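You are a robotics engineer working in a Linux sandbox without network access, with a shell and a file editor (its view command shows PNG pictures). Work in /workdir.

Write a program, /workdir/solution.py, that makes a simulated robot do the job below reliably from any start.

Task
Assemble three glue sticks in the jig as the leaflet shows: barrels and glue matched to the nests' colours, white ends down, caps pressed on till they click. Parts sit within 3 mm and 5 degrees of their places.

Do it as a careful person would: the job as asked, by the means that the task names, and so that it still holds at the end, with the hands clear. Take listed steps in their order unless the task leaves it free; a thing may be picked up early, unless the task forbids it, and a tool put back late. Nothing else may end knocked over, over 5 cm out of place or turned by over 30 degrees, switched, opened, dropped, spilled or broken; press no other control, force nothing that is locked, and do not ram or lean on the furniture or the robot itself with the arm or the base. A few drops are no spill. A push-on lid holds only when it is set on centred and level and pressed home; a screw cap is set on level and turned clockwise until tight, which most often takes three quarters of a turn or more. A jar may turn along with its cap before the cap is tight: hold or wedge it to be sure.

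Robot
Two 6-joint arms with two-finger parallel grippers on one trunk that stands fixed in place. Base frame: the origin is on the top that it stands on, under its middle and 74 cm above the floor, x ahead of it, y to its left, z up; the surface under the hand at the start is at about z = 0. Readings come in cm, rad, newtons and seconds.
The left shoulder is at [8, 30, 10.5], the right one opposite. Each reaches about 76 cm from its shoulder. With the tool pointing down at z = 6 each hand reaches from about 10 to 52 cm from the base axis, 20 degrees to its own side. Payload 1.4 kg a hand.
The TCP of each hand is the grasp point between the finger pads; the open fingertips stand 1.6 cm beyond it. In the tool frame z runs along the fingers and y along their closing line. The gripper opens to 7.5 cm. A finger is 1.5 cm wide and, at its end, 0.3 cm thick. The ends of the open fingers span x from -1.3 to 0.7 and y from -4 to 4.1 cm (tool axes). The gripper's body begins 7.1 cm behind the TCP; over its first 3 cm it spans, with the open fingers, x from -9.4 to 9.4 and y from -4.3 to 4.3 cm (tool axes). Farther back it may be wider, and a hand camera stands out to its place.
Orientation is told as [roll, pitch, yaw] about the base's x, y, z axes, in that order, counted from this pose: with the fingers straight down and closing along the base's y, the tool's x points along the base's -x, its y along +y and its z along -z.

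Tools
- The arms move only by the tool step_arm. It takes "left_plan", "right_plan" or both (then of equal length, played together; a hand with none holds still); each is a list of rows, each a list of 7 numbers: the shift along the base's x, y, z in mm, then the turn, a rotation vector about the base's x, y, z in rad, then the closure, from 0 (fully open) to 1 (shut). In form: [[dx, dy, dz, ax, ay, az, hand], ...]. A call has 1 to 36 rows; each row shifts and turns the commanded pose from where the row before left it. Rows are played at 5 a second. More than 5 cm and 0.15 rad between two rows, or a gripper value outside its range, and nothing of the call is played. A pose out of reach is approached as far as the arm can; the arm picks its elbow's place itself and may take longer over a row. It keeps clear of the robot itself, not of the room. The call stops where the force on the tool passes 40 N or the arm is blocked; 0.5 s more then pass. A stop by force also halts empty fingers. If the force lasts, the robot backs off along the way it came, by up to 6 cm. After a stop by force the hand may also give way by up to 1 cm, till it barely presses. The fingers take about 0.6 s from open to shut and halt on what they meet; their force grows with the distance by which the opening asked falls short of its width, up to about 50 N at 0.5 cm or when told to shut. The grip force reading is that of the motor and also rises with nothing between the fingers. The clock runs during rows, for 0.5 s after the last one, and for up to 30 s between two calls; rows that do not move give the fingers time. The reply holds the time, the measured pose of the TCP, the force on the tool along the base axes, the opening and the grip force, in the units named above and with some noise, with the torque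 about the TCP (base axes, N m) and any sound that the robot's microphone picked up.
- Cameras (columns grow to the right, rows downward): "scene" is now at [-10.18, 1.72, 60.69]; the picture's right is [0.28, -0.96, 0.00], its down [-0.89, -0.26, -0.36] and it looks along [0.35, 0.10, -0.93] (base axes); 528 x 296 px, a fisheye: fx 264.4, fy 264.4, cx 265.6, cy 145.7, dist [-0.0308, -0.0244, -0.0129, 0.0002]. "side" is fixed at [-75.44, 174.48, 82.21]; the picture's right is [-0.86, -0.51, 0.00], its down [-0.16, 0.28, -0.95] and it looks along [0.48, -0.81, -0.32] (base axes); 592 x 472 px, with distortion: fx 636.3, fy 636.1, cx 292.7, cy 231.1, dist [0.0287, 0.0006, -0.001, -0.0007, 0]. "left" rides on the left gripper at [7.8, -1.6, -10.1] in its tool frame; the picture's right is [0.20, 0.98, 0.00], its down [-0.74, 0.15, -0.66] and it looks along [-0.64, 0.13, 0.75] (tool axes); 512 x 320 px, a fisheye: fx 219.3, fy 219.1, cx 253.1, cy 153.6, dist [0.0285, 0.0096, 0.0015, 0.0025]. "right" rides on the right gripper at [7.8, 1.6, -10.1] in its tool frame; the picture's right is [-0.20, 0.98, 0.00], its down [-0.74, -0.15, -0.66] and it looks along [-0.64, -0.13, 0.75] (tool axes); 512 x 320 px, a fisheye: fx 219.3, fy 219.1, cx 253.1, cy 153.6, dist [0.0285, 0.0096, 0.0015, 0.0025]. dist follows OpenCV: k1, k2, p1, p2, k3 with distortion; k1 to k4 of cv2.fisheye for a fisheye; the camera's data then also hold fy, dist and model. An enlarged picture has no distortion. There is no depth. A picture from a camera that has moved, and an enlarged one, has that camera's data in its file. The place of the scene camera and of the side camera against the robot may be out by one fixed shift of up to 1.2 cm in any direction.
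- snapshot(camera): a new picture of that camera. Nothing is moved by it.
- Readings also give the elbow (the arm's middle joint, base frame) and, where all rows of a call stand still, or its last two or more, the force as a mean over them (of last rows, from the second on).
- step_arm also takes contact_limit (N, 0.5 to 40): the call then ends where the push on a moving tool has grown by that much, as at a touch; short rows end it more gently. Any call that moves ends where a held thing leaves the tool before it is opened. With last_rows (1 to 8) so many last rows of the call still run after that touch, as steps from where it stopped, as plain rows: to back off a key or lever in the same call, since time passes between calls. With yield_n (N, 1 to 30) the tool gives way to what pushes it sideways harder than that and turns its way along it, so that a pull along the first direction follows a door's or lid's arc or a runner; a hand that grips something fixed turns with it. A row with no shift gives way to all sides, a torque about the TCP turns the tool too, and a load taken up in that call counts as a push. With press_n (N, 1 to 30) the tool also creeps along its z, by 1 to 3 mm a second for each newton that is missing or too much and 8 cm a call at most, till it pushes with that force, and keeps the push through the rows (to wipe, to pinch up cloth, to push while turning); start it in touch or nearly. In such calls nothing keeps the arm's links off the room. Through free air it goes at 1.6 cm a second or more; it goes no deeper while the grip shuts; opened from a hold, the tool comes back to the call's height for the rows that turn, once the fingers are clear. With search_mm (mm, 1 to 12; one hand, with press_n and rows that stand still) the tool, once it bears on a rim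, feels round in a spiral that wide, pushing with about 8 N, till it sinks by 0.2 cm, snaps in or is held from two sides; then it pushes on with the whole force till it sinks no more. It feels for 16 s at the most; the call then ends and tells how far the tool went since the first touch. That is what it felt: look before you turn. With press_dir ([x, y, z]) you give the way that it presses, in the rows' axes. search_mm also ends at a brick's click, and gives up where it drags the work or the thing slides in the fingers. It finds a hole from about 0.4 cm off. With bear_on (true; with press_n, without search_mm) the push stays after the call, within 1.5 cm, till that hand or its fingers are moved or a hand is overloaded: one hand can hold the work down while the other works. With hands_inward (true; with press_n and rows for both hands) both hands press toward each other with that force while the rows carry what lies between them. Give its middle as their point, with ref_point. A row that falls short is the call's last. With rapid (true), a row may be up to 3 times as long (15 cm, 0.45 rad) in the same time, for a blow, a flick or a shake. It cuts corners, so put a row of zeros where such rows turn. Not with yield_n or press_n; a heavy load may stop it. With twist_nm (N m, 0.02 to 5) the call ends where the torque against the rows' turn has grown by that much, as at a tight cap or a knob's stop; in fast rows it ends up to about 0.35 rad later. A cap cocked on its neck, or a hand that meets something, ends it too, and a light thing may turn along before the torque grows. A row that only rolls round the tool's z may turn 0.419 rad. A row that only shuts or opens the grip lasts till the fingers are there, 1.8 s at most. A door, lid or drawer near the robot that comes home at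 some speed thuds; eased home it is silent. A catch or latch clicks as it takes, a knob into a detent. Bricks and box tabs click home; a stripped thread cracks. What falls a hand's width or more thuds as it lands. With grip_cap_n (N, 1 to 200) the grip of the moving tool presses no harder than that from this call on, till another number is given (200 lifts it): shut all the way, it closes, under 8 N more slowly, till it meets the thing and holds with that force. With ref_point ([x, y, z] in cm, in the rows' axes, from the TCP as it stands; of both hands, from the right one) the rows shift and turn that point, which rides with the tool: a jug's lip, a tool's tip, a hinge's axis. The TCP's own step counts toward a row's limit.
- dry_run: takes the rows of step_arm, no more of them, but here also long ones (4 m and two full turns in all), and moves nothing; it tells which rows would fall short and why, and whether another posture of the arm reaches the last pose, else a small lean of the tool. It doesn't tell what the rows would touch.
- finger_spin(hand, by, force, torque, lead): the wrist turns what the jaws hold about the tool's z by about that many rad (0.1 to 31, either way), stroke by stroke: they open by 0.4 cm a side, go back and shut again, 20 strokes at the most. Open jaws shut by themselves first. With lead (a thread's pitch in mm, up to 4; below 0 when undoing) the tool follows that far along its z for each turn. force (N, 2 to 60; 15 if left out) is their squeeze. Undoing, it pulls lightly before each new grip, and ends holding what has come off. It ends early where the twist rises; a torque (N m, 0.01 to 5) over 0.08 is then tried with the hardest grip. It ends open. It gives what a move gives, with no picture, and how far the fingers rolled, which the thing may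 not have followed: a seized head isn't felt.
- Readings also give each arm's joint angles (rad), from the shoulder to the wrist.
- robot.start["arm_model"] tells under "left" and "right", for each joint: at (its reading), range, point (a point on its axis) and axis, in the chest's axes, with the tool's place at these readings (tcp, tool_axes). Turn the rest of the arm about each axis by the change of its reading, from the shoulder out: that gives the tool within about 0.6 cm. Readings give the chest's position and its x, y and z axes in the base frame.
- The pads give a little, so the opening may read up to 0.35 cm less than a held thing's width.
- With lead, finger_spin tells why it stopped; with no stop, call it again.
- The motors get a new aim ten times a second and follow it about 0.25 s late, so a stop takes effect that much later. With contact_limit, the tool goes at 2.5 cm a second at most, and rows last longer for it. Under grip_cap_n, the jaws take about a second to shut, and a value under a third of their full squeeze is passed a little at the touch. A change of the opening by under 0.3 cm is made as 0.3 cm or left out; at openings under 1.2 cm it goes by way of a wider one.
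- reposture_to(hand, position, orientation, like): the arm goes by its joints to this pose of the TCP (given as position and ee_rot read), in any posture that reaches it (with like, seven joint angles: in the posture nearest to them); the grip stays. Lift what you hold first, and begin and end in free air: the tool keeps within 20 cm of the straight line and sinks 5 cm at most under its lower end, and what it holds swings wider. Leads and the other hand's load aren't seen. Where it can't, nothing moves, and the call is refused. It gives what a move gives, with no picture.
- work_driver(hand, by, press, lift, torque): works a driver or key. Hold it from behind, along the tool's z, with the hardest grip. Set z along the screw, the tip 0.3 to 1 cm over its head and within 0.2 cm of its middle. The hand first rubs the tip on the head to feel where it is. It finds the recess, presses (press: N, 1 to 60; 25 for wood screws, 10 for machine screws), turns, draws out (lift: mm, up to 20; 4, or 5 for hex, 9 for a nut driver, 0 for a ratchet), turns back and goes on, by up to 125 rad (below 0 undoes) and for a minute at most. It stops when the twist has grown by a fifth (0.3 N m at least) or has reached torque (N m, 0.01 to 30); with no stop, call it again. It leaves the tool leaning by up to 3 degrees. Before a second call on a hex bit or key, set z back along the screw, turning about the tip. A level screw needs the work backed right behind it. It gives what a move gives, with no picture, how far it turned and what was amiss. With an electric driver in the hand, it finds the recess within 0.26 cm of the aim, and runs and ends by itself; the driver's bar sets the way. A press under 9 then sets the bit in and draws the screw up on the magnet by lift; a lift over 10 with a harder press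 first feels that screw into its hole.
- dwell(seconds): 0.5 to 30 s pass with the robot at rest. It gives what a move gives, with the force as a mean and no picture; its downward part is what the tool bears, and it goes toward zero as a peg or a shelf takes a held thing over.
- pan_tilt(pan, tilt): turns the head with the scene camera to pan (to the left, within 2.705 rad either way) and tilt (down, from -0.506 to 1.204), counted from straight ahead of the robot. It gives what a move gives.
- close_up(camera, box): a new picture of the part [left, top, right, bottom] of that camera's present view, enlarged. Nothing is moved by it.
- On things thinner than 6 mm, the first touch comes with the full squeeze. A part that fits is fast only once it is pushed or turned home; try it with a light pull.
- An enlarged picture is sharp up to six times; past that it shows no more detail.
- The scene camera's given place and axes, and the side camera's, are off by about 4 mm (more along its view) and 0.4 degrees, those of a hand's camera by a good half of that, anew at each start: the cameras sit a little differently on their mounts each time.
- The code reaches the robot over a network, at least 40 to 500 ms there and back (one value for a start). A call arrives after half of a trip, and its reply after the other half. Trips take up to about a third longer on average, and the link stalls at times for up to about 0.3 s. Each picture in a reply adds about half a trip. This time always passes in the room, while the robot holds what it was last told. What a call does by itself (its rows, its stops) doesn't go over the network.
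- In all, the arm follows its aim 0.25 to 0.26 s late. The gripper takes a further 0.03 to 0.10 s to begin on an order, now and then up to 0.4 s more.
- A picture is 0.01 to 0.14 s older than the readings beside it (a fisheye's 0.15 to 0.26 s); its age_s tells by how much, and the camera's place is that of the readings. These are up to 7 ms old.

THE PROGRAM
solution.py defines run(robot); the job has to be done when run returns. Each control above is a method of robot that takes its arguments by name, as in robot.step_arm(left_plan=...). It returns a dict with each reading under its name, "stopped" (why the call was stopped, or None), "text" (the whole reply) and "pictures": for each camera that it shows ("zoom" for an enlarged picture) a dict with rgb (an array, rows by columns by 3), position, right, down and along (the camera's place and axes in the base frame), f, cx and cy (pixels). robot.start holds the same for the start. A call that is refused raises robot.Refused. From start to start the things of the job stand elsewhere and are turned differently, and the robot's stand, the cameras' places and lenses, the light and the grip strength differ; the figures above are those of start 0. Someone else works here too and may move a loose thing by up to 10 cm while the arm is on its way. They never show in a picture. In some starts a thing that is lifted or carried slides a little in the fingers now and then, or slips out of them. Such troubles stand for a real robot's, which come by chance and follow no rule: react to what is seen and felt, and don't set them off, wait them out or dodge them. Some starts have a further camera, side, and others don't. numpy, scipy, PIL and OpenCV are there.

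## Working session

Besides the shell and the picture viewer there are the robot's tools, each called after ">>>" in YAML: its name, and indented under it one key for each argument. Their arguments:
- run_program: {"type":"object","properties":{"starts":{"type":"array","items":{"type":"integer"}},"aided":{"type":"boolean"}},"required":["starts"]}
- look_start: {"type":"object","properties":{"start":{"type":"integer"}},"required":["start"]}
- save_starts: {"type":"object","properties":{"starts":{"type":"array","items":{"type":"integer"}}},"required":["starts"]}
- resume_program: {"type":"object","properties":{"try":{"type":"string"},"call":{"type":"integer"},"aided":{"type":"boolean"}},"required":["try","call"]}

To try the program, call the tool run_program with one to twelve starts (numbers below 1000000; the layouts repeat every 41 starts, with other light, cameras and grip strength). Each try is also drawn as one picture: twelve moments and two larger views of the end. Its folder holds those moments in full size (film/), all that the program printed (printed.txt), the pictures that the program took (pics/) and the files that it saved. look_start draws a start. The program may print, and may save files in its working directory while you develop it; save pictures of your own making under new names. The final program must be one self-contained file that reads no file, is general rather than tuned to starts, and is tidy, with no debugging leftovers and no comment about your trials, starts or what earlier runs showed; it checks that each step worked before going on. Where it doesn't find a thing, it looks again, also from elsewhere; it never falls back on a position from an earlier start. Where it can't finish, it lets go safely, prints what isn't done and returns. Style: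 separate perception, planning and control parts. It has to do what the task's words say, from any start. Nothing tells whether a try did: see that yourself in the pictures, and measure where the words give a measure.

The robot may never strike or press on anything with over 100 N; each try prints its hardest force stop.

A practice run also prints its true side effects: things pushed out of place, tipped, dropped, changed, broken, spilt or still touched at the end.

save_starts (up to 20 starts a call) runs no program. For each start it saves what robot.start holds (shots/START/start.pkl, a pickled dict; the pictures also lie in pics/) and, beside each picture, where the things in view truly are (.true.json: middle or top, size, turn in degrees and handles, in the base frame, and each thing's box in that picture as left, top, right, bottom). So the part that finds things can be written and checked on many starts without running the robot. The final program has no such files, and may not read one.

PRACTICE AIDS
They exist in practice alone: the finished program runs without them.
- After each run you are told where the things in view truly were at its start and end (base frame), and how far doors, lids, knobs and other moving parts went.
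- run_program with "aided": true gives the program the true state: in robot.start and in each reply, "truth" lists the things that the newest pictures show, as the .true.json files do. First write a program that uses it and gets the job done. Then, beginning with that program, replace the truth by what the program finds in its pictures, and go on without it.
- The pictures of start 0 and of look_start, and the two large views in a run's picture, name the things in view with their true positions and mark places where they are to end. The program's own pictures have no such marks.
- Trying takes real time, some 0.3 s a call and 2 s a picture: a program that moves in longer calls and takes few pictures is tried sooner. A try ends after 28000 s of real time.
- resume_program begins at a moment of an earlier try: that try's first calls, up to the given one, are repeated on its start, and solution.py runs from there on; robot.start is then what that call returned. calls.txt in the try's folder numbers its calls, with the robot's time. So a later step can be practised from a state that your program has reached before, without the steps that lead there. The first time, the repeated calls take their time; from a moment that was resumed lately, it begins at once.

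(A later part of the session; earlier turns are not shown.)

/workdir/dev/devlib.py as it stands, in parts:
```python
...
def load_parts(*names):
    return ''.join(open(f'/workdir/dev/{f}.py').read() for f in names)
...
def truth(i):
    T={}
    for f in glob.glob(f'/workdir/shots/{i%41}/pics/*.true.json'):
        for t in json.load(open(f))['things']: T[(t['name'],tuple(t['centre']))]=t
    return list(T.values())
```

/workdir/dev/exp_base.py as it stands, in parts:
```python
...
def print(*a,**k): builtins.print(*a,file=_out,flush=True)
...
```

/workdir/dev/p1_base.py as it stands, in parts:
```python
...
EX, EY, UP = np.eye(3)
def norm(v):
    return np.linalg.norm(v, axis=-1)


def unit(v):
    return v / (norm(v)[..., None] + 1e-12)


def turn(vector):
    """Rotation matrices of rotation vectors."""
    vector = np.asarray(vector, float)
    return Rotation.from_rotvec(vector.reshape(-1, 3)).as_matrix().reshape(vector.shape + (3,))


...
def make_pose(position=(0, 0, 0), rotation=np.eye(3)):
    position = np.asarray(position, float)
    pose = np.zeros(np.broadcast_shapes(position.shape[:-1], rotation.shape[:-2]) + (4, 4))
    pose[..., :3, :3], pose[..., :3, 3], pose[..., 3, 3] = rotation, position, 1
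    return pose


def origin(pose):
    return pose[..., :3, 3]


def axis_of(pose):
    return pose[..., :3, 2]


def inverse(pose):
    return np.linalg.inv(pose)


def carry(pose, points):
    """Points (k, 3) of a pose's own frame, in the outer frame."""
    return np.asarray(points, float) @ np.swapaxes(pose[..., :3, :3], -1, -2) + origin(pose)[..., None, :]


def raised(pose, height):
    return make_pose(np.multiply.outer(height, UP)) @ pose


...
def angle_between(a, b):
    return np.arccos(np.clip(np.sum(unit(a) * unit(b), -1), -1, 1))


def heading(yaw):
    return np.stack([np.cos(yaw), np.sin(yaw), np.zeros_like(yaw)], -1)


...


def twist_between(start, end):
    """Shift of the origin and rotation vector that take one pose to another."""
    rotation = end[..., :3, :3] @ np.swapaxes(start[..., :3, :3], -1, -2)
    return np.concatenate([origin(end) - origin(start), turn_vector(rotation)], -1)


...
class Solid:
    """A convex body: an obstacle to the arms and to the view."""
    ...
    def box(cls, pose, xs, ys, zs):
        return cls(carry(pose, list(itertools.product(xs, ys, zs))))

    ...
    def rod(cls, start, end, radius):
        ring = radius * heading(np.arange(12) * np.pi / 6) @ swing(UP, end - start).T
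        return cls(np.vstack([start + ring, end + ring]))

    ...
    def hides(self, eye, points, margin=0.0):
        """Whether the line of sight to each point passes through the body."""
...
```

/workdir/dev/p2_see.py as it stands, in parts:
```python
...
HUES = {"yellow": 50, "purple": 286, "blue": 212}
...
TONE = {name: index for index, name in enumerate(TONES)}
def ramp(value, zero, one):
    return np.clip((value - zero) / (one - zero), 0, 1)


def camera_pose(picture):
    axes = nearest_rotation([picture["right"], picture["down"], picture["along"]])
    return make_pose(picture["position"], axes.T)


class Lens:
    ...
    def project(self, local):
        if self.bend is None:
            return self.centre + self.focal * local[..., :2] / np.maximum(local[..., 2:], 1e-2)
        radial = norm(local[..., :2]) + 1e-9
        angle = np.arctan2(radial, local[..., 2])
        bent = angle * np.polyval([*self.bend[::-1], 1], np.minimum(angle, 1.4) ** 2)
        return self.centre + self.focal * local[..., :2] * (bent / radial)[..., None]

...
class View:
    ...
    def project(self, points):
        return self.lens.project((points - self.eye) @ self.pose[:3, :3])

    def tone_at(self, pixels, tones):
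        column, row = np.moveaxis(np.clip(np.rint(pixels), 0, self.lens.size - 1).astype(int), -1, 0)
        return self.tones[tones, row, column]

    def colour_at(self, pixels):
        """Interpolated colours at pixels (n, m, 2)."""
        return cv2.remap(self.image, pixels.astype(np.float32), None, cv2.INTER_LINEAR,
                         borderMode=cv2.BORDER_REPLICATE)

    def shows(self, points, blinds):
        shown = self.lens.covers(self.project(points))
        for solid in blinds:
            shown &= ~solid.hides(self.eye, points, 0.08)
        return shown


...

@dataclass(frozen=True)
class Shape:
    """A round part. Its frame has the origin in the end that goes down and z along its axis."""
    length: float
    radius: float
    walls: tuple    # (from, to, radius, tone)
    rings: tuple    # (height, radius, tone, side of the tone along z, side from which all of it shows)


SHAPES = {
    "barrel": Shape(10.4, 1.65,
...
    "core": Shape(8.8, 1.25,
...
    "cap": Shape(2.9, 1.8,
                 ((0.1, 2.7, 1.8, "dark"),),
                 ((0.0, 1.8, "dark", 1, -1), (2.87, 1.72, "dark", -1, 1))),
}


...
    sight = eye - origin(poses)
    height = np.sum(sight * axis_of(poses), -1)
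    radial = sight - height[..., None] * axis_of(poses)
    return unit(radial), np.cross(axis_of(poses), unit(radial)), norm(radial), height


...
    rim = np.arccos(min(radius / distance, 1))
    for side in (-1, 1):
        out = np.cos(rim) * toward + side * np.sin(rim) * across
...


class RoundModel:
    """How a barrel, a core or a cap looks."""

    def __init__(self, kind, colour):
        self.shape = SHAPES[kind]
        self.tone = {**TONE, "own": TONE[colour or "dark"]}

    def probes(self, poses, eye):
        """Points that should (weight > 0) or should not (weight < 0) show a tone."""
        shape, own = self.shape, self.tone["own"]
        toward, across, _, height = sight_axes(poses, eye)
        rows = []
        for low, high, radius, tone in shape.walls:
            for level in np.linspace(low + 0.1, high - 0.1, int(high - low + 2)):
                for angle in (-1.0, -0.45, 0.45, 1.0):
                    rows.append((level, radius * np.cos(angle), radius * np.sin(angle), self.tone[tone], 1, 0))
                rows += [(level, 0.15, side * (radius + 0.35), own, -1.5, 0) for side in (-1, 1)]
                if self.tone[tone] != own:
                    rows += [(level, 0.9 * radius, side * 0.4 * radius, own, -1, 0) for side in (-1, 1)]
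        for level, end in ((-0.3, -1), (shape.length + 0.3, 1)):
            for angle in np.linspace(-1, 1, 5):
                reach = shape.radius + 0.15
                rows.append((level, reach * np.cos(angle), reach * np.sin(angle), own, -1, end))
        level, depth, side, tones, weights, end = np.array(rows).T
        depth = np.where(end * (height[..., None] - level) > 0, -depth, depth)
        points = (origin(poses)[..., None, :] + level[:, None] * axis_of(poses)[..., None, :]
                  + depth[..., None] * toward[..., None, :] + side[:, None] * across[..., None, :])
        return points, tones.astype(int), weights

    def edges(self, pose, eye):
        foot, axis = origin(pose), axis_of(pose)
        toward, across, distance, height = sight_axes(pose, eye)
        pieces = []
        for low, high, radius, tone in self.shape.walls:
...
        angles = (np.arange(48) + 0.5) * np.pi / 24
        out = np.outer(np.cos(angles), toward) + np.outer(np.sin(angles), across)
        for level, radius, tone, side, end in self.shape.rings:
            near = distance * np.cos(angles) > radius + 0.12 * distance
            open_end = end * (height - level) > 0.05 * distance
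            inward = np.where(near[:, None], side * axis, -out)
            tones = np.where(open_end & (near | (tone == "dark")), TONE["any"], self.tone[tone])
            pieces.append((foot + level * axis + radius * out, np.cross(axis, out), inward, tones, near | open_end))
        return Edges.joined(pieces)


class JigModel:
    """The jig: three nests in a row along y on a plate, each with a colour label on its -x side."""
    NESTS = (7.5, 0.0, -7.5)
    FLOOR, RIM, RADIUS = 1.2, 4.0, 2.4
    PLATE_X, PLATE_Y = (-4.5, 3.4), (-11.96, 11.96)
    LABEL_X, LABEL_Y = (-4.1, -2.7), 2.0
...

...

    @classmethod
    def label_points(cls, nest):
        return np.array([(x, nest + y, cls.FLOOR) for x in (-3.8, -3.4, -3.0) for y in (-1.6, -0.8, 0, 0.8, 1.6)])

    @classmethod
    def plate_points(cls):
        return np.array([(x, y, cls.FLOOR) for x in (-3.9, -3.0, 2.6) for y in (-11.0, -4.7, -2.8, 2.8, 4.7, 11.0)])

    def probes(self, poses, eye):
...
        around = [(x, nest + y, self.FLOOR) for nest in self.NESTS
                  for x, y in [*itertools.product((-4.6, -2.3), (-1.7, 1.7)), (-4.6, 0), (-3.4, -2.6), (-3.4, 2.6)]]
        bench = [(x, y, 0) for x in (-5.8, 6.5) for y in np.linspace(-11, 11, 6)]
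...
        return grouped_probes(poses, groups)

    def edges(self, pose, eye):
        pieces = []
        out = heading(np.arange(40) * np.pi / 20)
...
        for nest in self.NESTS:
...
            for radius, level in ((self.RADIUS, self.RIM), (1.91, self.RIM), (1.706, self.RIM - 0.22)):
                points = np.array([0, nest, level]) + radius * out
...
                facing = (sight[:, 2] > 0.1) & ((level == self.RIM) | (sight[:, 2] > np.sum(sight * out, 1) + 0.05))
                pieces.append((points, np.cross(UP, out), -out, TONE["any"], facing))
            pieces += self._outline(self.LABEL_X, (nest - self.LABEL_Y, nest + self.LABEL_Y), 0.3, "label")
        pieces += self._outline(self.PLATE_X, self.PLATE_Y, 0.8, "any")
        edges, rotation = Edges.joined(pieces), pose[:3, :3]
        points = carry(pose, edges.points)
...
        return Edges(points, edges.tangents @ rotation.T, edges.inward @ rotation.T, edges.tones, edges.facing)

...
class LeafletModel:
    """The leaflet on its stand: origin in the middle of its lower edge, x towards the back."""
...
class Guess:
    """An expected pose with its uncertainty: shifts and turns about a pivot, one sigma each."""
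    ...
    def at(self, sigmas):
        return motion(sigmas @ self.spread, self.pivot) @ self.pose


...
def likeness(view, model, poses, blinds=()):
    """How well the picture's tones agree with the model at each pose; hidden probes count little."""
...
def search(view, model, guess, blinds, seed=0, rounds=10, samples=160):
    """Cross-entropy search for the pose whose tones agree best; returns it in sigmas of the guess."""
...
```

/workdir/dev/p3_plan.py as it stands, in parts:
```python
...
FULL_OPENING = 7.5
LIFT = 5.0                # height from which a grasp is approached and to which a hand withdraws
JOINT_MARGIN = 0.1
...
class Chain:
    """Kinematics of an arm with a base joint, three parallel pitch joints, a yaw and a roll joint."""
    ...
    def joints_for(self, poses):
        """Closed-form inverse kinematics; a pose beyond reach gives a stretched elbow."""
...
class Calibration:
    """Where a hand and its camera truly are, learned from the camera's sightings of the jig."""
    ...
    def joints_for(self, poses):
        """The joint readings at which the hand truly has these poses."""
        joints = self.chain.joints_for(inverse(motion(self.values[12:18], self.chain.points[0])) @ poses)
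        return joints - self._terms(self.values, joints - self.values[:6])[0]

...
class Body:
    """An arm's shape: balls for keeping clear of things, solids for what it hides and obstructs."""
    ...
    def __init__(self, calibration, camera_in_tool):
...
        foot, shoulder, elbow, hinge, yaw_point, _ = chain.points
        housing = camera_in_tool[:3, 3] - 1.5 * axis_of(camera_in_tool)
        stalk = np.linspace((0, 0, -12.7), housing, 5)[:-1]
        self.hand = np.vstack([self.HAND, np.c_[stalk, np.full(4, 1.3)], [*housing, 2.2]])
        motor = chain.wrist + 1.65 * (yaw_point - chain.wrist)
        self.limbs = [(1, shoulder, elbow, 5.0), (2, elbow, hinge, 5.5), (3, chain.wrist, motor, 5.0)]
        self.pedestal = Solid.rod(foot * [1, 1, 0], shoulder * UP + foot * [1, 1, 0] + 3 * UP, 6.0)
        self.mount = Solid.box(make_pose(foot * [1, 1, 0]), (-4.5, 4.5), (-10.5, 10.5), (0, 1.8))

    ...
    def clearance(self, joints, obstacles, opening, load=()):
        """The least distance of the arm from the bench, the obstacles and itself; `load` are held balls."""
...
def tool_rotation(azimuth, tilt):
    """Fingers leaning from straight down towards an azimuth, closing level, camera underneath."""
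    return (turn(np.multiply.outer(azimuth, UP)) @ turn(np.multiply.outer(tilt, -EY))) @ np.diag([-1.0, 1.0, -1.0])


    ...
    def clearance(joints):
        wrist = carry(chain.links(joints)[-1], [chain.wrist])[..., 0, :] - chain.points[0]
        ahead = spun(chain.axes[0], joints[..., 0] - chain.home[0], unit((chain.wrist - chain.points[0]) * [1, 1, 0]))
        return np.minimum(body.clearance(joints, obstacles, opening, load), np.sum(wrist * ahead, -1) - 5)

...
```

```bash
cd /workdir; python3 - <<'EOF'
s=open('dev/p2_see.py').read()

s=s.replace(s[s.index('SHAPES = {'):s.index('class RoundModel')],'''SHAPES = {
    "barrel": Shape(10.4, 1.65,
                    ((0.3, 1.3, 1.65, "pale"), (1.7, 8.3, 1.66, "own"), (8.9, 10.2, 1.48, "own")),
                    ((0.02, 1.52, "pale", 1, -1), (1.45, 1.65, "own", 1, 0), (10.38, 1.47, "own", -1, 1))),
    "core": Shape(8.8, 1.25,
                  ((0.15, 0.95, 1.25, "pale"), (1.3, 8.6, 1.22, "own")),
                  ((0.0, 1.25, "pale", 1, -1), (1.1, 1.25, "own", 1, 0), (8.78, 1.2, "own", -1, 1))),
    "cap": Shape(2.9, 1.8,
                 ((0.1, 2.7, 1.8, "dark"),),
                 ((0.0, 1.8, "dark", 1, -1), (2.87, 1.72, "dark", -1, 1))),
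}


''')

s=s.replace('''    LABEL_X, LABEL_Y = (-4.1, -2.7), 2.0

''','''    LABEL_X, LABEL_Y = (-4.1, -2.7), 2.0

    def __init__(self, colours=("label",) * 3):
        self.colours = colours

''')
s=s.replace('''        labels = np.vstack([self.label_points(nest) for nest in self.NESTS])
''','''        labels = [(self.label_points(nest), colour, 1) for nest, colour in zip(self.NESTS, self.colours)]
''')
s=s.replace('''        groups = ((labels, "label", 1), (around, "label", -1.5), (self.plate_points(), "bench", -1),
                  (bench, "bench", 1))
''','''        groups = (*labels, (around, "label", -1.5), (self.plate_points(), "bench", -1), (bench, "bench", 1))
''')
s=s.replace('''        for nest in self.NESTS:
            for radius, level in''','''        viewpoint = carry(inverse(pose), [eye])[0]
        for nest in self.NESTS:
            pieces += silhouette(make_pose(nest * EY), viewpoint, self.FLOOR + 0.3, self.RIM - 0.2, self.RADIUS, TONE["any"])
            for radius, level in''')
s=s.replace('''sight = unit(carry(inverse(pose), [eye])[0] - points)''','''sight = unit(viewpoint - points)''')
s=s.replace('''        for nest in self.NESTS:
            wall = Solid.rod(*carry(pose, [(0, nest, self.FLOOR), (0, nest, self.RIM)]), self.RADIUS + 0.15)
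            edges.facing &= (edges.points[:, 2] > self.FLOOR) | ~wall.hides(eye, points)
''','''        for nest, wall in zip(self.NESTS, self.WALLS):
            own = (edges.points[:, 2] > self.FLOOR) & (np.abs(edges.points[:, 1] - nest) < self.RADIUS + 0.1)
            edges.facing &= own | ~wall.hides(viewpoint, edges.points, 0.15)
''')
s=s.replace('''    LABEL_X, LABEL_Y = (-4.1, -2.7), 2.0

    def __init__''','''    LABEL_X, LABEL_Y = (-4.1, -2.7), 2.0
    WALLS = [Solid.rod(nest * EY, nest * EY + 4.0 * UP, 2.4) for nest in NESTS]

    def __init__''')

old=s[s.index('    @staticmethod\n    def _sight_axes'):s.index('    def probes(self, poses, eye):\n        """Points that')]
s=s.replace(old,'')
s=s.replace('self._sight_axes(','sight_axes(')
s=s.replace('''class RoundModel:''','''def sight_axes(poses, eye):
    """Directions from a round thing's axis towards the eye and across; the eye's distance and height."""
    sight = eye - origin(poses)
    height = np.sum(sight * axis_of(poses), -1)
    radial = sight - height[..., None] * axis_of(poses)
    return unit(radial), np.cross(axis_of(poses), unit(radial)), norm(radial), height


def silhouette(pose, eye, low, high, radius, tone):
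    """The two straight outlines of a cylinder."""
    toward, across, distance, _ = sight_axes(pose, eye)
    centres = carry(pose, np.outer(np.linspace(low, high, int((high - low) / 0.2) + 2), UP))
    rim = np.arccos(min(radius / distance, 1))
    for side in (-1, 1):
        out = np.cos(rim) * toward + side * np.sin(rim) * across
        yield centres + radius * out, axis_of(pose), -out, tone, distance > 2 * radius


class RoundModel:''')
s=s.replace('''            levels = np.linspace(low, high, int((high - low) / 0.2) + 2)[:, None]
            rim = np.arccos(min(radius / distance, 1))
            for side in (-1, 1):
                out = np.cos(rim) * toward + side * np.sin(rim) * across
                pieces.append((foot + levels * axis + radius * out, axis, -out, self.tone[tone], distance > 2 * radius))
''','''            pieces += silhouette(pose, eye, low, high, radius, self.tone[tone])
''')
open('dev/p2_see.py','w').write(s)

s=open('dev/p1_base.py').read()
s=s.replace('''def twist_between(''','''def axial_pose(foot, axis):
    """A pose with z along the axis, y level and x as far down as it can be."""
    yaw, lean = np.arctan2(axis[..., 1], axis[..., 0]), angle_between(axis, UP)
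    return make_pose(foot, turn(np.multiply.outer(yaw, UP)) @ turn(np.multiply.outer(lean, EY)))


def twist_between(''')
open('dev/p1_base.py','w').write(s)
EOF
cat > dev/p2b_survey.py <<'EOF'

@dataclass
class Part:
    kind: str
    colour: str    # None for a cap
    pose: np.ndarray

    def __str__(self):
        return f"{self.colour} {self.kind}" if self.colour else self.kind

    @property
    def shape(self):
        return SHAPES[self.kind]

    @property
    def model(self):
        return RoundModel(self.kind, self.colour)

    @property
    def centre(self):
        return origin(self.pose) + self.shape.length / 2 * axis_of(self.pose)

    @property
    def upright(self):
        return abs(axis_of(self.pose)[2]) > 0.95

    @property
    def solid(self):
        return Solid.rod(*carry(self.pose, [(0, 0, 0), (0, 0, self.shape.length)]), 1.02 * self.shape.radius)

    def moved_to(self, pose):
        return Part(self.kind, self.colour, pose)

    def guess(self, across, height, tilt, yaw=0.0):
        """The part near where it is, with these sigmas; a lying part may also be turned by `yaw`."""
        turns = tilt * self.pose[:3, :2].T if self.upright else [tilt * self.pose[:3, 1], (tilt + yaw) * UP]
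        return Guess(self.pose, np.diag([across, across, height]), turns, self.centre)


def grid(*ranges):
    return np.stack(np.meshgrid(*(np.arange(*r) for r in ranges), indexing="ij"), -1).reshape(-1, len(ranges))


def level_poses(places):
    """Poses on the bench from rows of x, y and yaw."""
    return make_pose(places * [1, 1, 0], turn(places * UP))


def rate_poses(view, model, poses, blinds):
    """Likeness of many poses; only the best of them are checked for what hides them."""
    scores = np.concatenate([likeness(view, model, chunk) for chunk in np.array_split(poses, len(poses) // 2000 + 1)])
    best = np.argsort(-scores)[:600]
    scores = likeness(view, model, poses[best], blinds)
    order = np.argsort(-scores)
    return poses[best][order], scores[order]


def find_fixture(view, model, places, blinds):
    """The best level pose of a large thing, from a grid of places, and its likeness."""
    poses, _ = rate_poses(view, model, level_poses(places), blinds)
    guess = Guess(poses[0], [EX, EY], [0.05 * UP])
    pose = guess.at(search(view, model, guess, blinds))
    return pose, float(likeness(view, model, pose, blinds))


def white_gains(view, jig):
    """Colour gains that make the jig's plate grey."""
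    colours = view.colour_at(view.project(carry(jig, JigModel.plate_points()))[None])[0]
    colours = colours[(colours.max(1) < 240) & (colours.min(1) > 30)]
    if len(colours) < 4:
        return np.ones(3)
    return np.clip(1 / np.median(colours / colours.mean(1, keepdims=True), 0), 0.8, 1.25)


def read_labels(view, jig):
    """The colour of each nest's label."""
    pixels = [view.project(carry(jig, JigModel.label_points(nest))) for nest in JigModel.NESTS]
    return max(itertools.permutations(HUES),
               key=lambda order: sum(view.tone_at(at, TONE[colour]).sum() for at, colour in zip(pixels, order)))


def resting_poses(view, kind, colour, spots, blinds):
    """Standing and lying poses at those spots of the bench where the part's tone shows."""
    shape, poses = SHAPES[kind], []
    ends = [UP] if kind == "cap" else [UP, -UP]
    for axes, height in ((np.array(ends), 0.3 + shape.length / 2), (heading(np.arange(24) * np.pi / 12), 0.4 + shape.radius)):
        centres = np.c_[spots, np.full(len(spots), height)]
        offsets = 0.6 * shape.radius * view.pose[:3, :2].T
        tone = np.mean([view.tone_at(view.project(centres + sign * offset), TONE[colour or "dark"])
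                        for offset in offsets for sign in (-1, 1)], 0)
        centres = centres[tone > 0.45]
        centres = centres[view.shows(centres, blinds)]
        poses.append(axial_pose(centres[:, None] - shape.length / 2 * axes, axes).reshape(-1, 4, 4))
    return np.vstack(poses)


def likely_parts(view, kind, colour, spots, blinds, count):
    """Up to `count` different places where the picture suggests such a part, the likeliest first."""
    poses, parts = resting_poses(view, kind, colour, spots, blinds), []
    if not len(poses):
        return parts
    for pose, score in zip(*rate_poses(view, RoundModel(kind, colour), poses, blinds)):
        part = Part(kind, colour, pose)
        if score < 0.25 or len(parts) == count:
            break
        if all(norm(part.centre - other.centre) > 3.2 or part.upright != other.upright for other in parts):
            parts.append(part)
    return parts


class Bench:
    """What is known of the things on the bench."""
    SEATS = {"barrel": JigModel.FLOOR, "core": 3.6, "cap": 9.9}    # heights of the parts' lower ends when home
    POLE = Solid.rod(np.zeros(3), np.array([-12.0, 0, 62]), 4.5)   # carries the head

    def __init__(self, jig, colours):
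        self.jig, self.jig_model, self.leaflet = jig, JigModel(colours), None
        self.nests = {colour: carry(jig, [nest * EY])[0] for colour, nest in zip(colours, JigModel.NESTS)}
        self.nest_solids = [Solid.rod(nest, nest + JigModel.RIM * UP, JigModel.RADIUS) for nest in self.nests.values()]
        self.plate = Solid.box(jig, JigModel.PLATE_X, (-14.5, 14.5), (0, JigModel.FLOOR))
        self.spots = carry(jig, grid((-30, 36, 0.8), (-64, 64, 0.8), (0, 1)))[:, :2]
        self.loose, self.placed, self.holders = [], {}, {}

    def seated(self, kind, colour):
        """A part as it sits in the finished stick of that colour."""
        return Part(kind, None if kind == "cap" else colour, make_pose(self.nests[colour] + self.SEATS[kind] * UP))

    def note_holder(self, part):
        """Remembers the cradle under a raised barrel and the tray under a standing core."""
        foot = origin(part.pose) * [1, 1, 0]
        if part.kind == "barrel" and not part.upright and part.centre[2] > 2.15:
            frame = make_pose(foot, axial_pose(foot, axis_of(part.pose) * [1, 1, 0])[:3, :3] @ turn(-np.pi / 2 * EY))
            blocks = [Solid.box(frame, (x - 0.35, x + 0.35), (-2.1, 2.1), (0, 2.2)) for x in (1.6, 7.4)]
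            self.holders.setdefault(str(part), blocks)
        if part.kind == "core" and part.upright:
            self.holders[str(part)] = [Solid.rod(foot, foot + 1.2 * UP, 5.4)]

    def fixtures(self):
        leaflet = [] if self.leaflet is None else [LeafletModel().solid(self.leaflet)]
        return [*leaflet, *self.nest_solids]

    def solids(self, *without):
        """Everything that stands up from the bench, but for some parts."""
        parts = [part for part in [*self.loose, *self.placed.values()] if not any(part is other for other in without)]
        return self.fixtures() + [part.solid for part in parts]

    def obstacles(self, *without):
        return [self.POLE, self.plate, *itertools.chain(*self.holders.values()), *self.solids(*without)]

    def free_spots(self, view, blinds):
        """Places near the jig where the picture shows bare bench all around."""
        spots = carry(self.jig, grid((-16, 13, 4), (-36, 45, 4), (0, 1)))
        around = spots[:, None] + np.vstack([radius * heading(np.arange(12) * np.pi / 6) for radius in (2, 4.5, 7)])
        bare = view.tone_at(view.project(around), TONE["bench"]) * view.shows(around, blinds)
        return spots[bare.mean(1) > 0.9]


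EOF
python3 - <<'EOF'
s=open('/workdir/dev/p3_plan.py').read()
s=s[:s.index('@dataclass(frozen=True)\nclass Handling')]+'''@dataclass(frozen=True)
class Handling:
    """How a kind of part is gripped and put in."""
    heights: tuple        # grasp points along the axis, the best first
    tilt: float           # best angle between the fingers and the part's axis
    opening: float        # of the fingers around it
    force: float          # of the grip, N
    mouth: float          # height of the rim that it goes into or over
    gaps: tuple           # heights above that rim at which it is lined up
    depth: float          # how far the hand takes it in
    rise: float           # how far the hand comes straight down, and goes up again


HANDLING = {
    "barrel": Handling((5.2, 6.2, 4.4), 0.9, 5.0, 25, JigModel.RIM, (1.8, 0.7), 1.5, 5.0),
    "core": Handling((7.3, 6.3), 0.55, 4.6, 14, JigModel.FLOOR + 10.4, (1.8, 0.7), 4.2, 6.5),
    "cap": Handling((2.3, 1.7), 0.3, 5.4, 30, JigModel.FLOOR + 10.4, (2.4, 0.6), 1.7, 4.5),
}
TILTS = np.radians(np.arange(-115, 116, 5))
SPINS = make_pose(rotation=turn(np.outer(np.radians(np.arange(0, 360, 10)), UP)))


@dataclass
class Transfer:
    """One way to take a part and put it down; the poses are the hand's."""
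    side: str
    cost: float
    above: np.ndarray
    grasp: np.ndarray
    release: np.ndarray


def posture_cost(body, poses, obstacles, opening, load=()):
    """Cost of hand poses: small with room to spare, infinite if out of reach or touching something."""
    joints = body.calibration.joints_for(poses)
    margin, cost = body.calibration.chain.margin(joints), np.full(poses.shape[:-2], np.inf)
    usable = margin > JOINT_MARGIN
    if usable.any():
        gap = body.clearance(joints[usable], obstacles, opening, load)
        cost[usable] = np.where(gap > 0.1, 2 * ramp(gap, 1.6, 0) ** 2 + 2 * ramp(margin[usable], 0.4, 0) ** 2, np.inf)
    return cost


def descent_options(body, poses, obstacles, opening, rise, leans):
    """Cost of coming down to each hand pose, and from where; `leans` may ease the wrist up there."""
    cost, above = posture_cost(body, poses, obstacles, opening), poses.copy()
    usable = np.isfinite(cost)
    if usable.any():
        ways = [[raised(poses[usable], share * rise) @ make_pose(rotation=turn(share * lean * EY)) for share in (0.5, 1)]
                for lean in leans]
        costs = np.array([0.4 * sum(posture_cost(body, stop, obstacles, opening) for stop in way) + abs(lean)
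                          for lean, way in zip(leans, ways)])
        cost[usable] += costs.min(0)
        above[usable] = np.array([way[1] for way in ways])[costs.argmin(0), np.arange(usable.sum())]
    return cost, above


def grips(kind):
    """Hand poses (height, tilt) in a part's frame; a flat grip is shallow, to spare the fingertips."""
    points = np.array(HANDLING[kind].heights)[:, None, None] * UP - np.outer(np.sin(TILTS) ** 3, EX) * 0.7
    return make_pose(points, tool_rotation(np.zeros_like(TILTS), TILTS))


class GripTable:
    """For each arm and each grip of a part, the best way for the hand to stand and what it costs."""

    def __init__(self, bodies, part, obstacles, in_jig=False):
        handling, self.kind, self.sides, rows = HANDLING[part.kind], part.kind, list(bodies), []
        poses = axial_pose(origin(part.pose), axis_of(part.pose)) @ SPINS @ grips(part.kind)[:, :, None]
        slant = np.abs(poses[..., 2, 1])
        tried = (slant < 0.3) & (in_jig | (angle_between(axis_of(poses), -UP) < 1.25))
        rise, leans = (handling.rise, [0.0]) if in_jig else (LIFT, [0.0, -0.17, -0.34])
        for side, body in bodies.items():
            cost, above = np.full(slant.shape, np.inf), poses.copy()
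            cost[tried], above[tried] = descent_options(body, poses[tried], obstacles[side], handling.opening, rise, leans)
            outward = unit((origin(poses) - body.calibration.chain.points[0]) * [1, 1, 0])
            cost += 6 * slant + (1.5 if in_jig else 0.2) * np.sum(poses[..., :3, 1] * outward, -1) ** 2
            best = (*np.indices(cost.shape[:2]), cost.argmin(-1))
            rows.append((cost[best], poses[best], above[best]))
        self.cost, self.poses, self.above = map(np.array, zip(*rows))
        self.cost += 0.2 * np.arange(len(handling.heights))[:, None] + in_jig * 1.5 * np.abs(TILTS - handling.tilt)

    def transfer_to(self, target):
        """The cheapest transfer from this pose of the part to another."""
        total = self.cost + target.cost
        best = np.unravel_index(total.argmin(), total.shape)
        return Transfer(self.sides[best[0]], total[best], self.above[best], self.poses[best], target.poses[best])


def staging_poses(part, spots, bases):
    """Poses in which a part may rest on the bench between two grips, at a few well spread spots."""
    chosen, shape = [], part.shape
    for spot in sorted(spots, key=lambda spot: min(abs(norm((spot - base)[:2]) - 24) for base in bases)):
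        if len(chosen) < 8 and all(norm(spot - other) > 7 for other in chosen):
            chosen.append(spot)
    for spot in chosen:
        yield make_pose(spot)
        for axis in heading(np.arange(8) * np.pi / 4):
            yield axial_pose(spot + shape.radius * UP - shape.length / 2 * axis, axis)


def plan_relay(bodies, part, source, target, spots, obstacles):
    """The best way to set a part down for a new grip: the cost of both legs, the first leg and the pose."""
    bases, options = [body.calibration.chain.points[0] for body in bodies.values()], [(np.inf, None, None)]
    for pose in staging_poses(part, spots, bases):
        stage = GripTable(bodies, part.moved_to(pose), obstacles)
        first = source.transfer_to(stage)
        options.append((first.cost + stage.transfer_to(target).cost, first, pose))
    return min(options, key=lambda option: option[0])


def plan_views(body, jig, obstacles, count=3):
    """Postures, unlike each other, in which the hand camera sees the jig from its long side."""
    places = grid((-20, 1, 4), (-24, 25, 4), (17, 26, 4))
    rotations = tool_rotation(*grid((-1.2, 1.3, 0.3), (0.15, 1.0, 0.2)).T)
    poses = make_pose(carry(jig, places)[:, None], rotations).reshape(-1, 4, 4)
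    sight = carry(inverse(poses @ body.camera_in_tool), [origin(jig)])[:, 0]
    along_jig = np.abs(unit(origin(poses @ body.camera_in_tool) - origin(jig)) @ jig[:3, 1])
    framed = (angle_between(sight, np.array([0, -0.27, 1])) < 0.22) & (norm(sight) < 36) & (along_jig < 0.62)
    joints, along_jig = body.calibration.joints_for(poses[framed]), along_jig[framed]
    usable = (body.calibration.chain.margin(joints) > 0.2) & (body.clearance(joints, obstacles, FULL_OPENING) > 4)
    joints, merit, views = joints[usable], -along_jig[usable], []
    while len(views) < min(count, len(joints)):
        views.append(joints[merit.argmax()])
        merit = norm(joints[:, None] - views).min(1) - 0.7 * along_jig[usable]
    return views


'''
s=s.replace('''        self.calibration, chain = calibration, calibration.chain
''','''        self.calibration, self.camera_in_tool, chain = calibration, camera_in_tool, calibration.chain
''')
open('/workdir/dev/p3_plan.py','w').write(s)
EOF
cat > dev/t_plan.py <<'EOF'
exec(open('/workdir/dev/devlib.py').read());exec(load_parts('p1_base','p2_see','p2b_survey','p3_plan'))
np.set_printoptions(precision=2,suppress=True,linewidth=200)
def world(i):
    s=pickle.load(open(f'/workdir/shots/{i}/start.pkl','rb'));T=truth(i);bodies={}
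    for side in ('left','right'):
        ch=Chain(s,side);cam=inverse(ch.home_tool)@camera_pose(s['pictures'][side]);bodies[side]=Body(Calibration(ch),cam)
    yj=[t for t in T if t['name']=='blue stick barrel'][0]['centre'][1]-29
    bench=Bench(make_pose([28,yj,0]),('yellow','purple','blue'))
    lf=[t for t in T if t['name']=='leaflet'];lf=lf[0] if lf else dict(centre=[50,yj,0],yaw=-90)
    yaw=np.radians(lf['yaw']+90);bench.leaflet=make_pose(np.array([*lf['centre'][:2],0])-9.65*heading(yaw),turn(yaw*UP))
    for t in T:
        k=t['name'].split()[-1];c=np.array(t['centre'])
        if k in SHAPES:
            ax=EX if k=='barrel' else UP
            bench.loose.append(Part(k,t['name'].split()[0] if k!='cap' else None,axial_pose(c-SHAPES[k].length/2*ax,ax)));bench.note_holder(bench.loose[-1])
    return s,bodies,bench,yj
if __name__=='__main__':
  for i in map(int,sys.argv[1:]):
    s,bodies,bench,yj=world(i);out=f'{i:2d} yj{yj:4.0f} ';t0=time.time()
    for side,b in bodies.items():
        ch=b.calibration.chain;tuck=np.array([ch.home[0],-0.3,1.85,1.2,1.57,0]);g=b.clearance(np.linspace(ch.home,tuck,20),bench.obstacles(),7.5)
        sw=np.linspace(tuck,tuck*[0,1,1,1,1,1]+[-2.2 if side=='left' else 2.2,0,0,0,0,0],20)
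        out+=f'[{g[0]:.1f} {g.min():.1f} {b.clearance(sw,bench.obstacles(),7.5).min():.1f} v{len(plan_views(b,bench.jig,bench.obstacles()))}]'
    for k in ('barrel','core','cap'):
        for col in ('blue','purple','yellow'):
            H=HANDLING[k];p=[p for p in bench.loose if p.kind==k and p.colour in(col,None)][0]
            obs=bench.obstacles(p);own=[v for (kk,cc),v in bench.placed.items() if cc==col and k=='cap'];obt=bench.obstacles(p,*own)
            src=GripTable(bodies,p,dict(left=obs,right=obs));tg=GripTable(bodies,p.moved_to(make_pose(bench.nests[col]+(H.mouth-H.depth)*UP)),dict(left=obt,right=obt),True)
            tr=src.transfer_to(tg)
            if np.isfinite(tr.cost):
                g=np.degrees(angle_between(axis_of(tr.release),-UP));out+=f' {tr.side[0]}{tr.cost:3.1f},{g:2.0f}'
            else: out+=' NONE   '
            if tr.cost>5:
                spots=carry(bench.jig,grid((-16,13,4),(-36,45,4),(0,1)));d=np.min([o.distance(spots+.2*UP) for o in bench.obstacles()+[b.mount for b in bodies.values()]],0)
                c,first,pose=plan_relay(bodies,p,src,tg,spots[d>7.5],dict(left=obs,right=obs))
                out+=f'(R{c:.1f})' if first is None else f'(R{c:.1f} {first.cost:.1f} {origin(pose)[:2].round()})'
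            bench.loose=[o for o in bench.loose if o is not p];bench.placed[k,col]=bench.seated(k,col)
        out+=' |'
    print(out,round(time.time()-t0,1),flush=True)
EOF
python3 dev/t_plan.py 0 1 2 3 5 9 12 16 20 24 29 33 39
```

```text
 0 yj   0 [2.1 2.1 6.2 v3][1.5 1.5 -4.1 v3] l2.6,65 l2.6,65 l3.2,70 | l0.1,30 l0.6,45 l0.1,35 | r0.3,20 r0.3,20 r0.4,20 | 3.6
 1 yj -20 [7.8 6.2 6.2 v3][3.9 3.9 -3.8 v3] l4.0,75 l2.7,70 l3.8,75 | r0.5,25 r0.1,30 r0.1,30 | r3.3,40 r0.6,20 r0.3,20 | 3.0
 2 yj  -5 [-0.3 -0.3 6.2 v3][1.7 1.7 -4.1 v3] NONE   (R2.7 1.5 [7. 7.]) l2.5,70 NONE   (R2.9 1.3 [40. 34.]) | l0.1,35 r0.1,30 r0.1,30 | r0.8,30 r0.3,20 r0.3,20 | 11.4
 3 yj  20 [2.6 2.6 6.2 v3][7.8 6.2 -4.1 v3] l3.5,70 l4.1,70 l3.5,70 | l0.1,30 l0.1,30 l0.1,30 | l0.4,20 l0.5,20 l0.4,20 | 4.1
 5 yj   0 [-1.0 -1.0 6.2 v3][6.9 6.2 -4.1 v3] NONE   (R2.6 1.4 [7. 8.]) l3.8,70 NONE   (R3.1 1.1 [12. 13.]) | l0.1,35 r0.2,30 r0.1,30 | r0.5,25 r0.4,20 r0.4,20 | 9.4
 9 yj  -5 [2.4 2.4 6.2 v3][1.6 1.6 -4.1 v3] NONE   (R2.7 1.5 [7. 7.]) l2.6,70 NONE   (R2.9 1.4 [40. 34.]) | l0.1,35 r0.2,30 l0.5,50 | r0.4,20 r0.4,20 r0.3,20 | 13.4
12 yj  20 [5.9 5.9 6.2 v3][7.0 6.2 -4.1 v3] l3.9,70 l4.1,70 NONE   (R3.0 1.4 [17. 60.]) | l0.1,30 l0.1,30 l0.1,30 | l0.3,20 l0.4,20 l0.7,30 | 6.0
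16 yj -20 [7.8 6.2 6.2 v3][5.7 4.5 -3.8 v3] l3.0,70 l3.1,75 l3.5,70 | r0.2,35 r0.2,30 r0.1,30 | r0.4,20 r0.5,20 r0.3,20 | 3.4
20 yj -20 [7.8 6.2 6.2 v3][5.0 4.4 -3.9 v3] l3.0,70 l2.7,70 l3.5,70 | r0.2,30 r0.1,30 r0.1,30 | r0.3,20 r0.4,20 r0.3,20 | 3.3
24 yj  10 [-0.6 -0.6 6.2 v3][7.2 6.2 -4.1 v3] NONE   (R2.5 1.4 [17. 54.]) l3.4,70 NONE   (R2.9 1.4 [17. 54.]) | l0.1,30 l0.1,30 l0.1,30 | r0.4,20 r0.5,25 r0.6,35 | 14.6
29 yj -20 [7.8 6.2 6.2 v3][0.5 0.5 -4.1 v3] NONE   (R2.7 1.4 [20. 12.]) NONE   (R2.7 1.3 [20. 12.]) NONE   (R2.7 1.4 [20. 12.]) | r0.2,30 r0.1,30 r0.1,30 | r0.4,20 r0.5,20 r0.3,20 | 16.4
33 yj  20 [-0.5 -0.5 6.2 v3][7.6 6.1 -4.1 v3] l5.7,75(R2.8 1.4 [17. 60.]) l4.1,70 NONE   (R3.1 1.4 [17. 60.]) | l0.1,30 l0.1,30 l0.1,30 | l0.3,20 l0.4,20 l0.6,25 | 8.2
39 yj -20 [8.0 6.2 6.2 v3][6.3 5.7 -3.9 v3] l3.0,70 l2.7,70 l3.5,70 | r0.1,30 r0.1,30 r0.1,30 | r0.4,20 r0.5,20 r0.3,20 | 3.2
```

```bash
cd /workdir; python3 - <<'EOF'
import pickle
s=pickle.load(open('shots/0/start.pkl','rb'))
for k in ('at','range','axis'): print(k,s['arm_model']['right'][k])
print(s.keys()); print(s['text'][:1500])
EOF
grep -h ">>" runs/*/out.txt runs/*/printed.txt | sort | uniq -c | sort -rn | head -20 | cut -c1-300
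```

```text
at [0.00733, 0.46164, 0.0, 1.29032, 1.41145, 1.56242, 0.00576]
range [[-2.58309, 3.01942], [-1.53589, 2.05949], [0.0, 0.0], [0.03491, 3.05433], [-1.53589, 1.53589], [0.03491, 3.10669], [-2.05949, 2.05949]]
axis [[0.0, 0.0, 1.0], [-0.0073, 1.0, 0.0], [0.0, 0.0, 0.0], [-0.0073, 1.0, 0.0], [-0.0073, 1.0, 0.0], [-0.9997, -0.0073, 0.0219], [-0.0219, 0.0083, -0.9997]]
dict_keys(['stopped', 'text', 'clock', 'left_position', 'left_ee_rot', 'left_force', 'left_torque', 'left_grip_width', 'left_grasp_force', 'left_joint angles', 'left_elbow', 'right_position', 'right_ee_rot', 'right_force', 'right_torque', 'right_grip_width', 'right_grasp_force', 'right_joint angles', 'right_elbow', 'chest position', 'chest axes', 'head pan, tilt', 'pictures', 'arm_model'])
clock: 0.0
left_position: [39.65, 29.64, 10.44]
left_ee_rot: [-0.005, 0.023, 0.002]
left_force: [-0.2, 0.6, -0.4]
left_torque: [0.01, 0.01, -0.02]
left_grip_width: 7.51
left_grasp_force: 0.1
left_joint angles: [0.007, 0.445, 0.0, 1.365, 1.354, 1.566, 0.009]
left_elbow: [19.41, 29.91, 34.3]
right_position: [40.01, -29.59, 11.7]
right_ee_rot: [0.009, 0.022, 0.002]
right_force: [-0.4, 0.6, 0.5]
right_torque: [0.04, -0.02, 0.02]
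right_grip_width: 7.51
right_grasp_force: 0.0
right_joint angles: [0.007, 0.463, 0.0, 1.29, 1.412, 1.562, 0.005]
right_elbow: [19.8, -29.89, 34.1]
chest position: [0.01, -0.01, 10.53]
chest axes: [[1.0, 0.0, 0.0], [0.0, 1.0, 0.0], [0.0, 0.0, 1.0]]
head pan, tilt: [0.288, 1.201]
      1    >> ["stopped in row 6 (left hand): the force on the tool changed by as much as was asked; the commanded pose now lies on the row's line, as far along as the tool got"]
```

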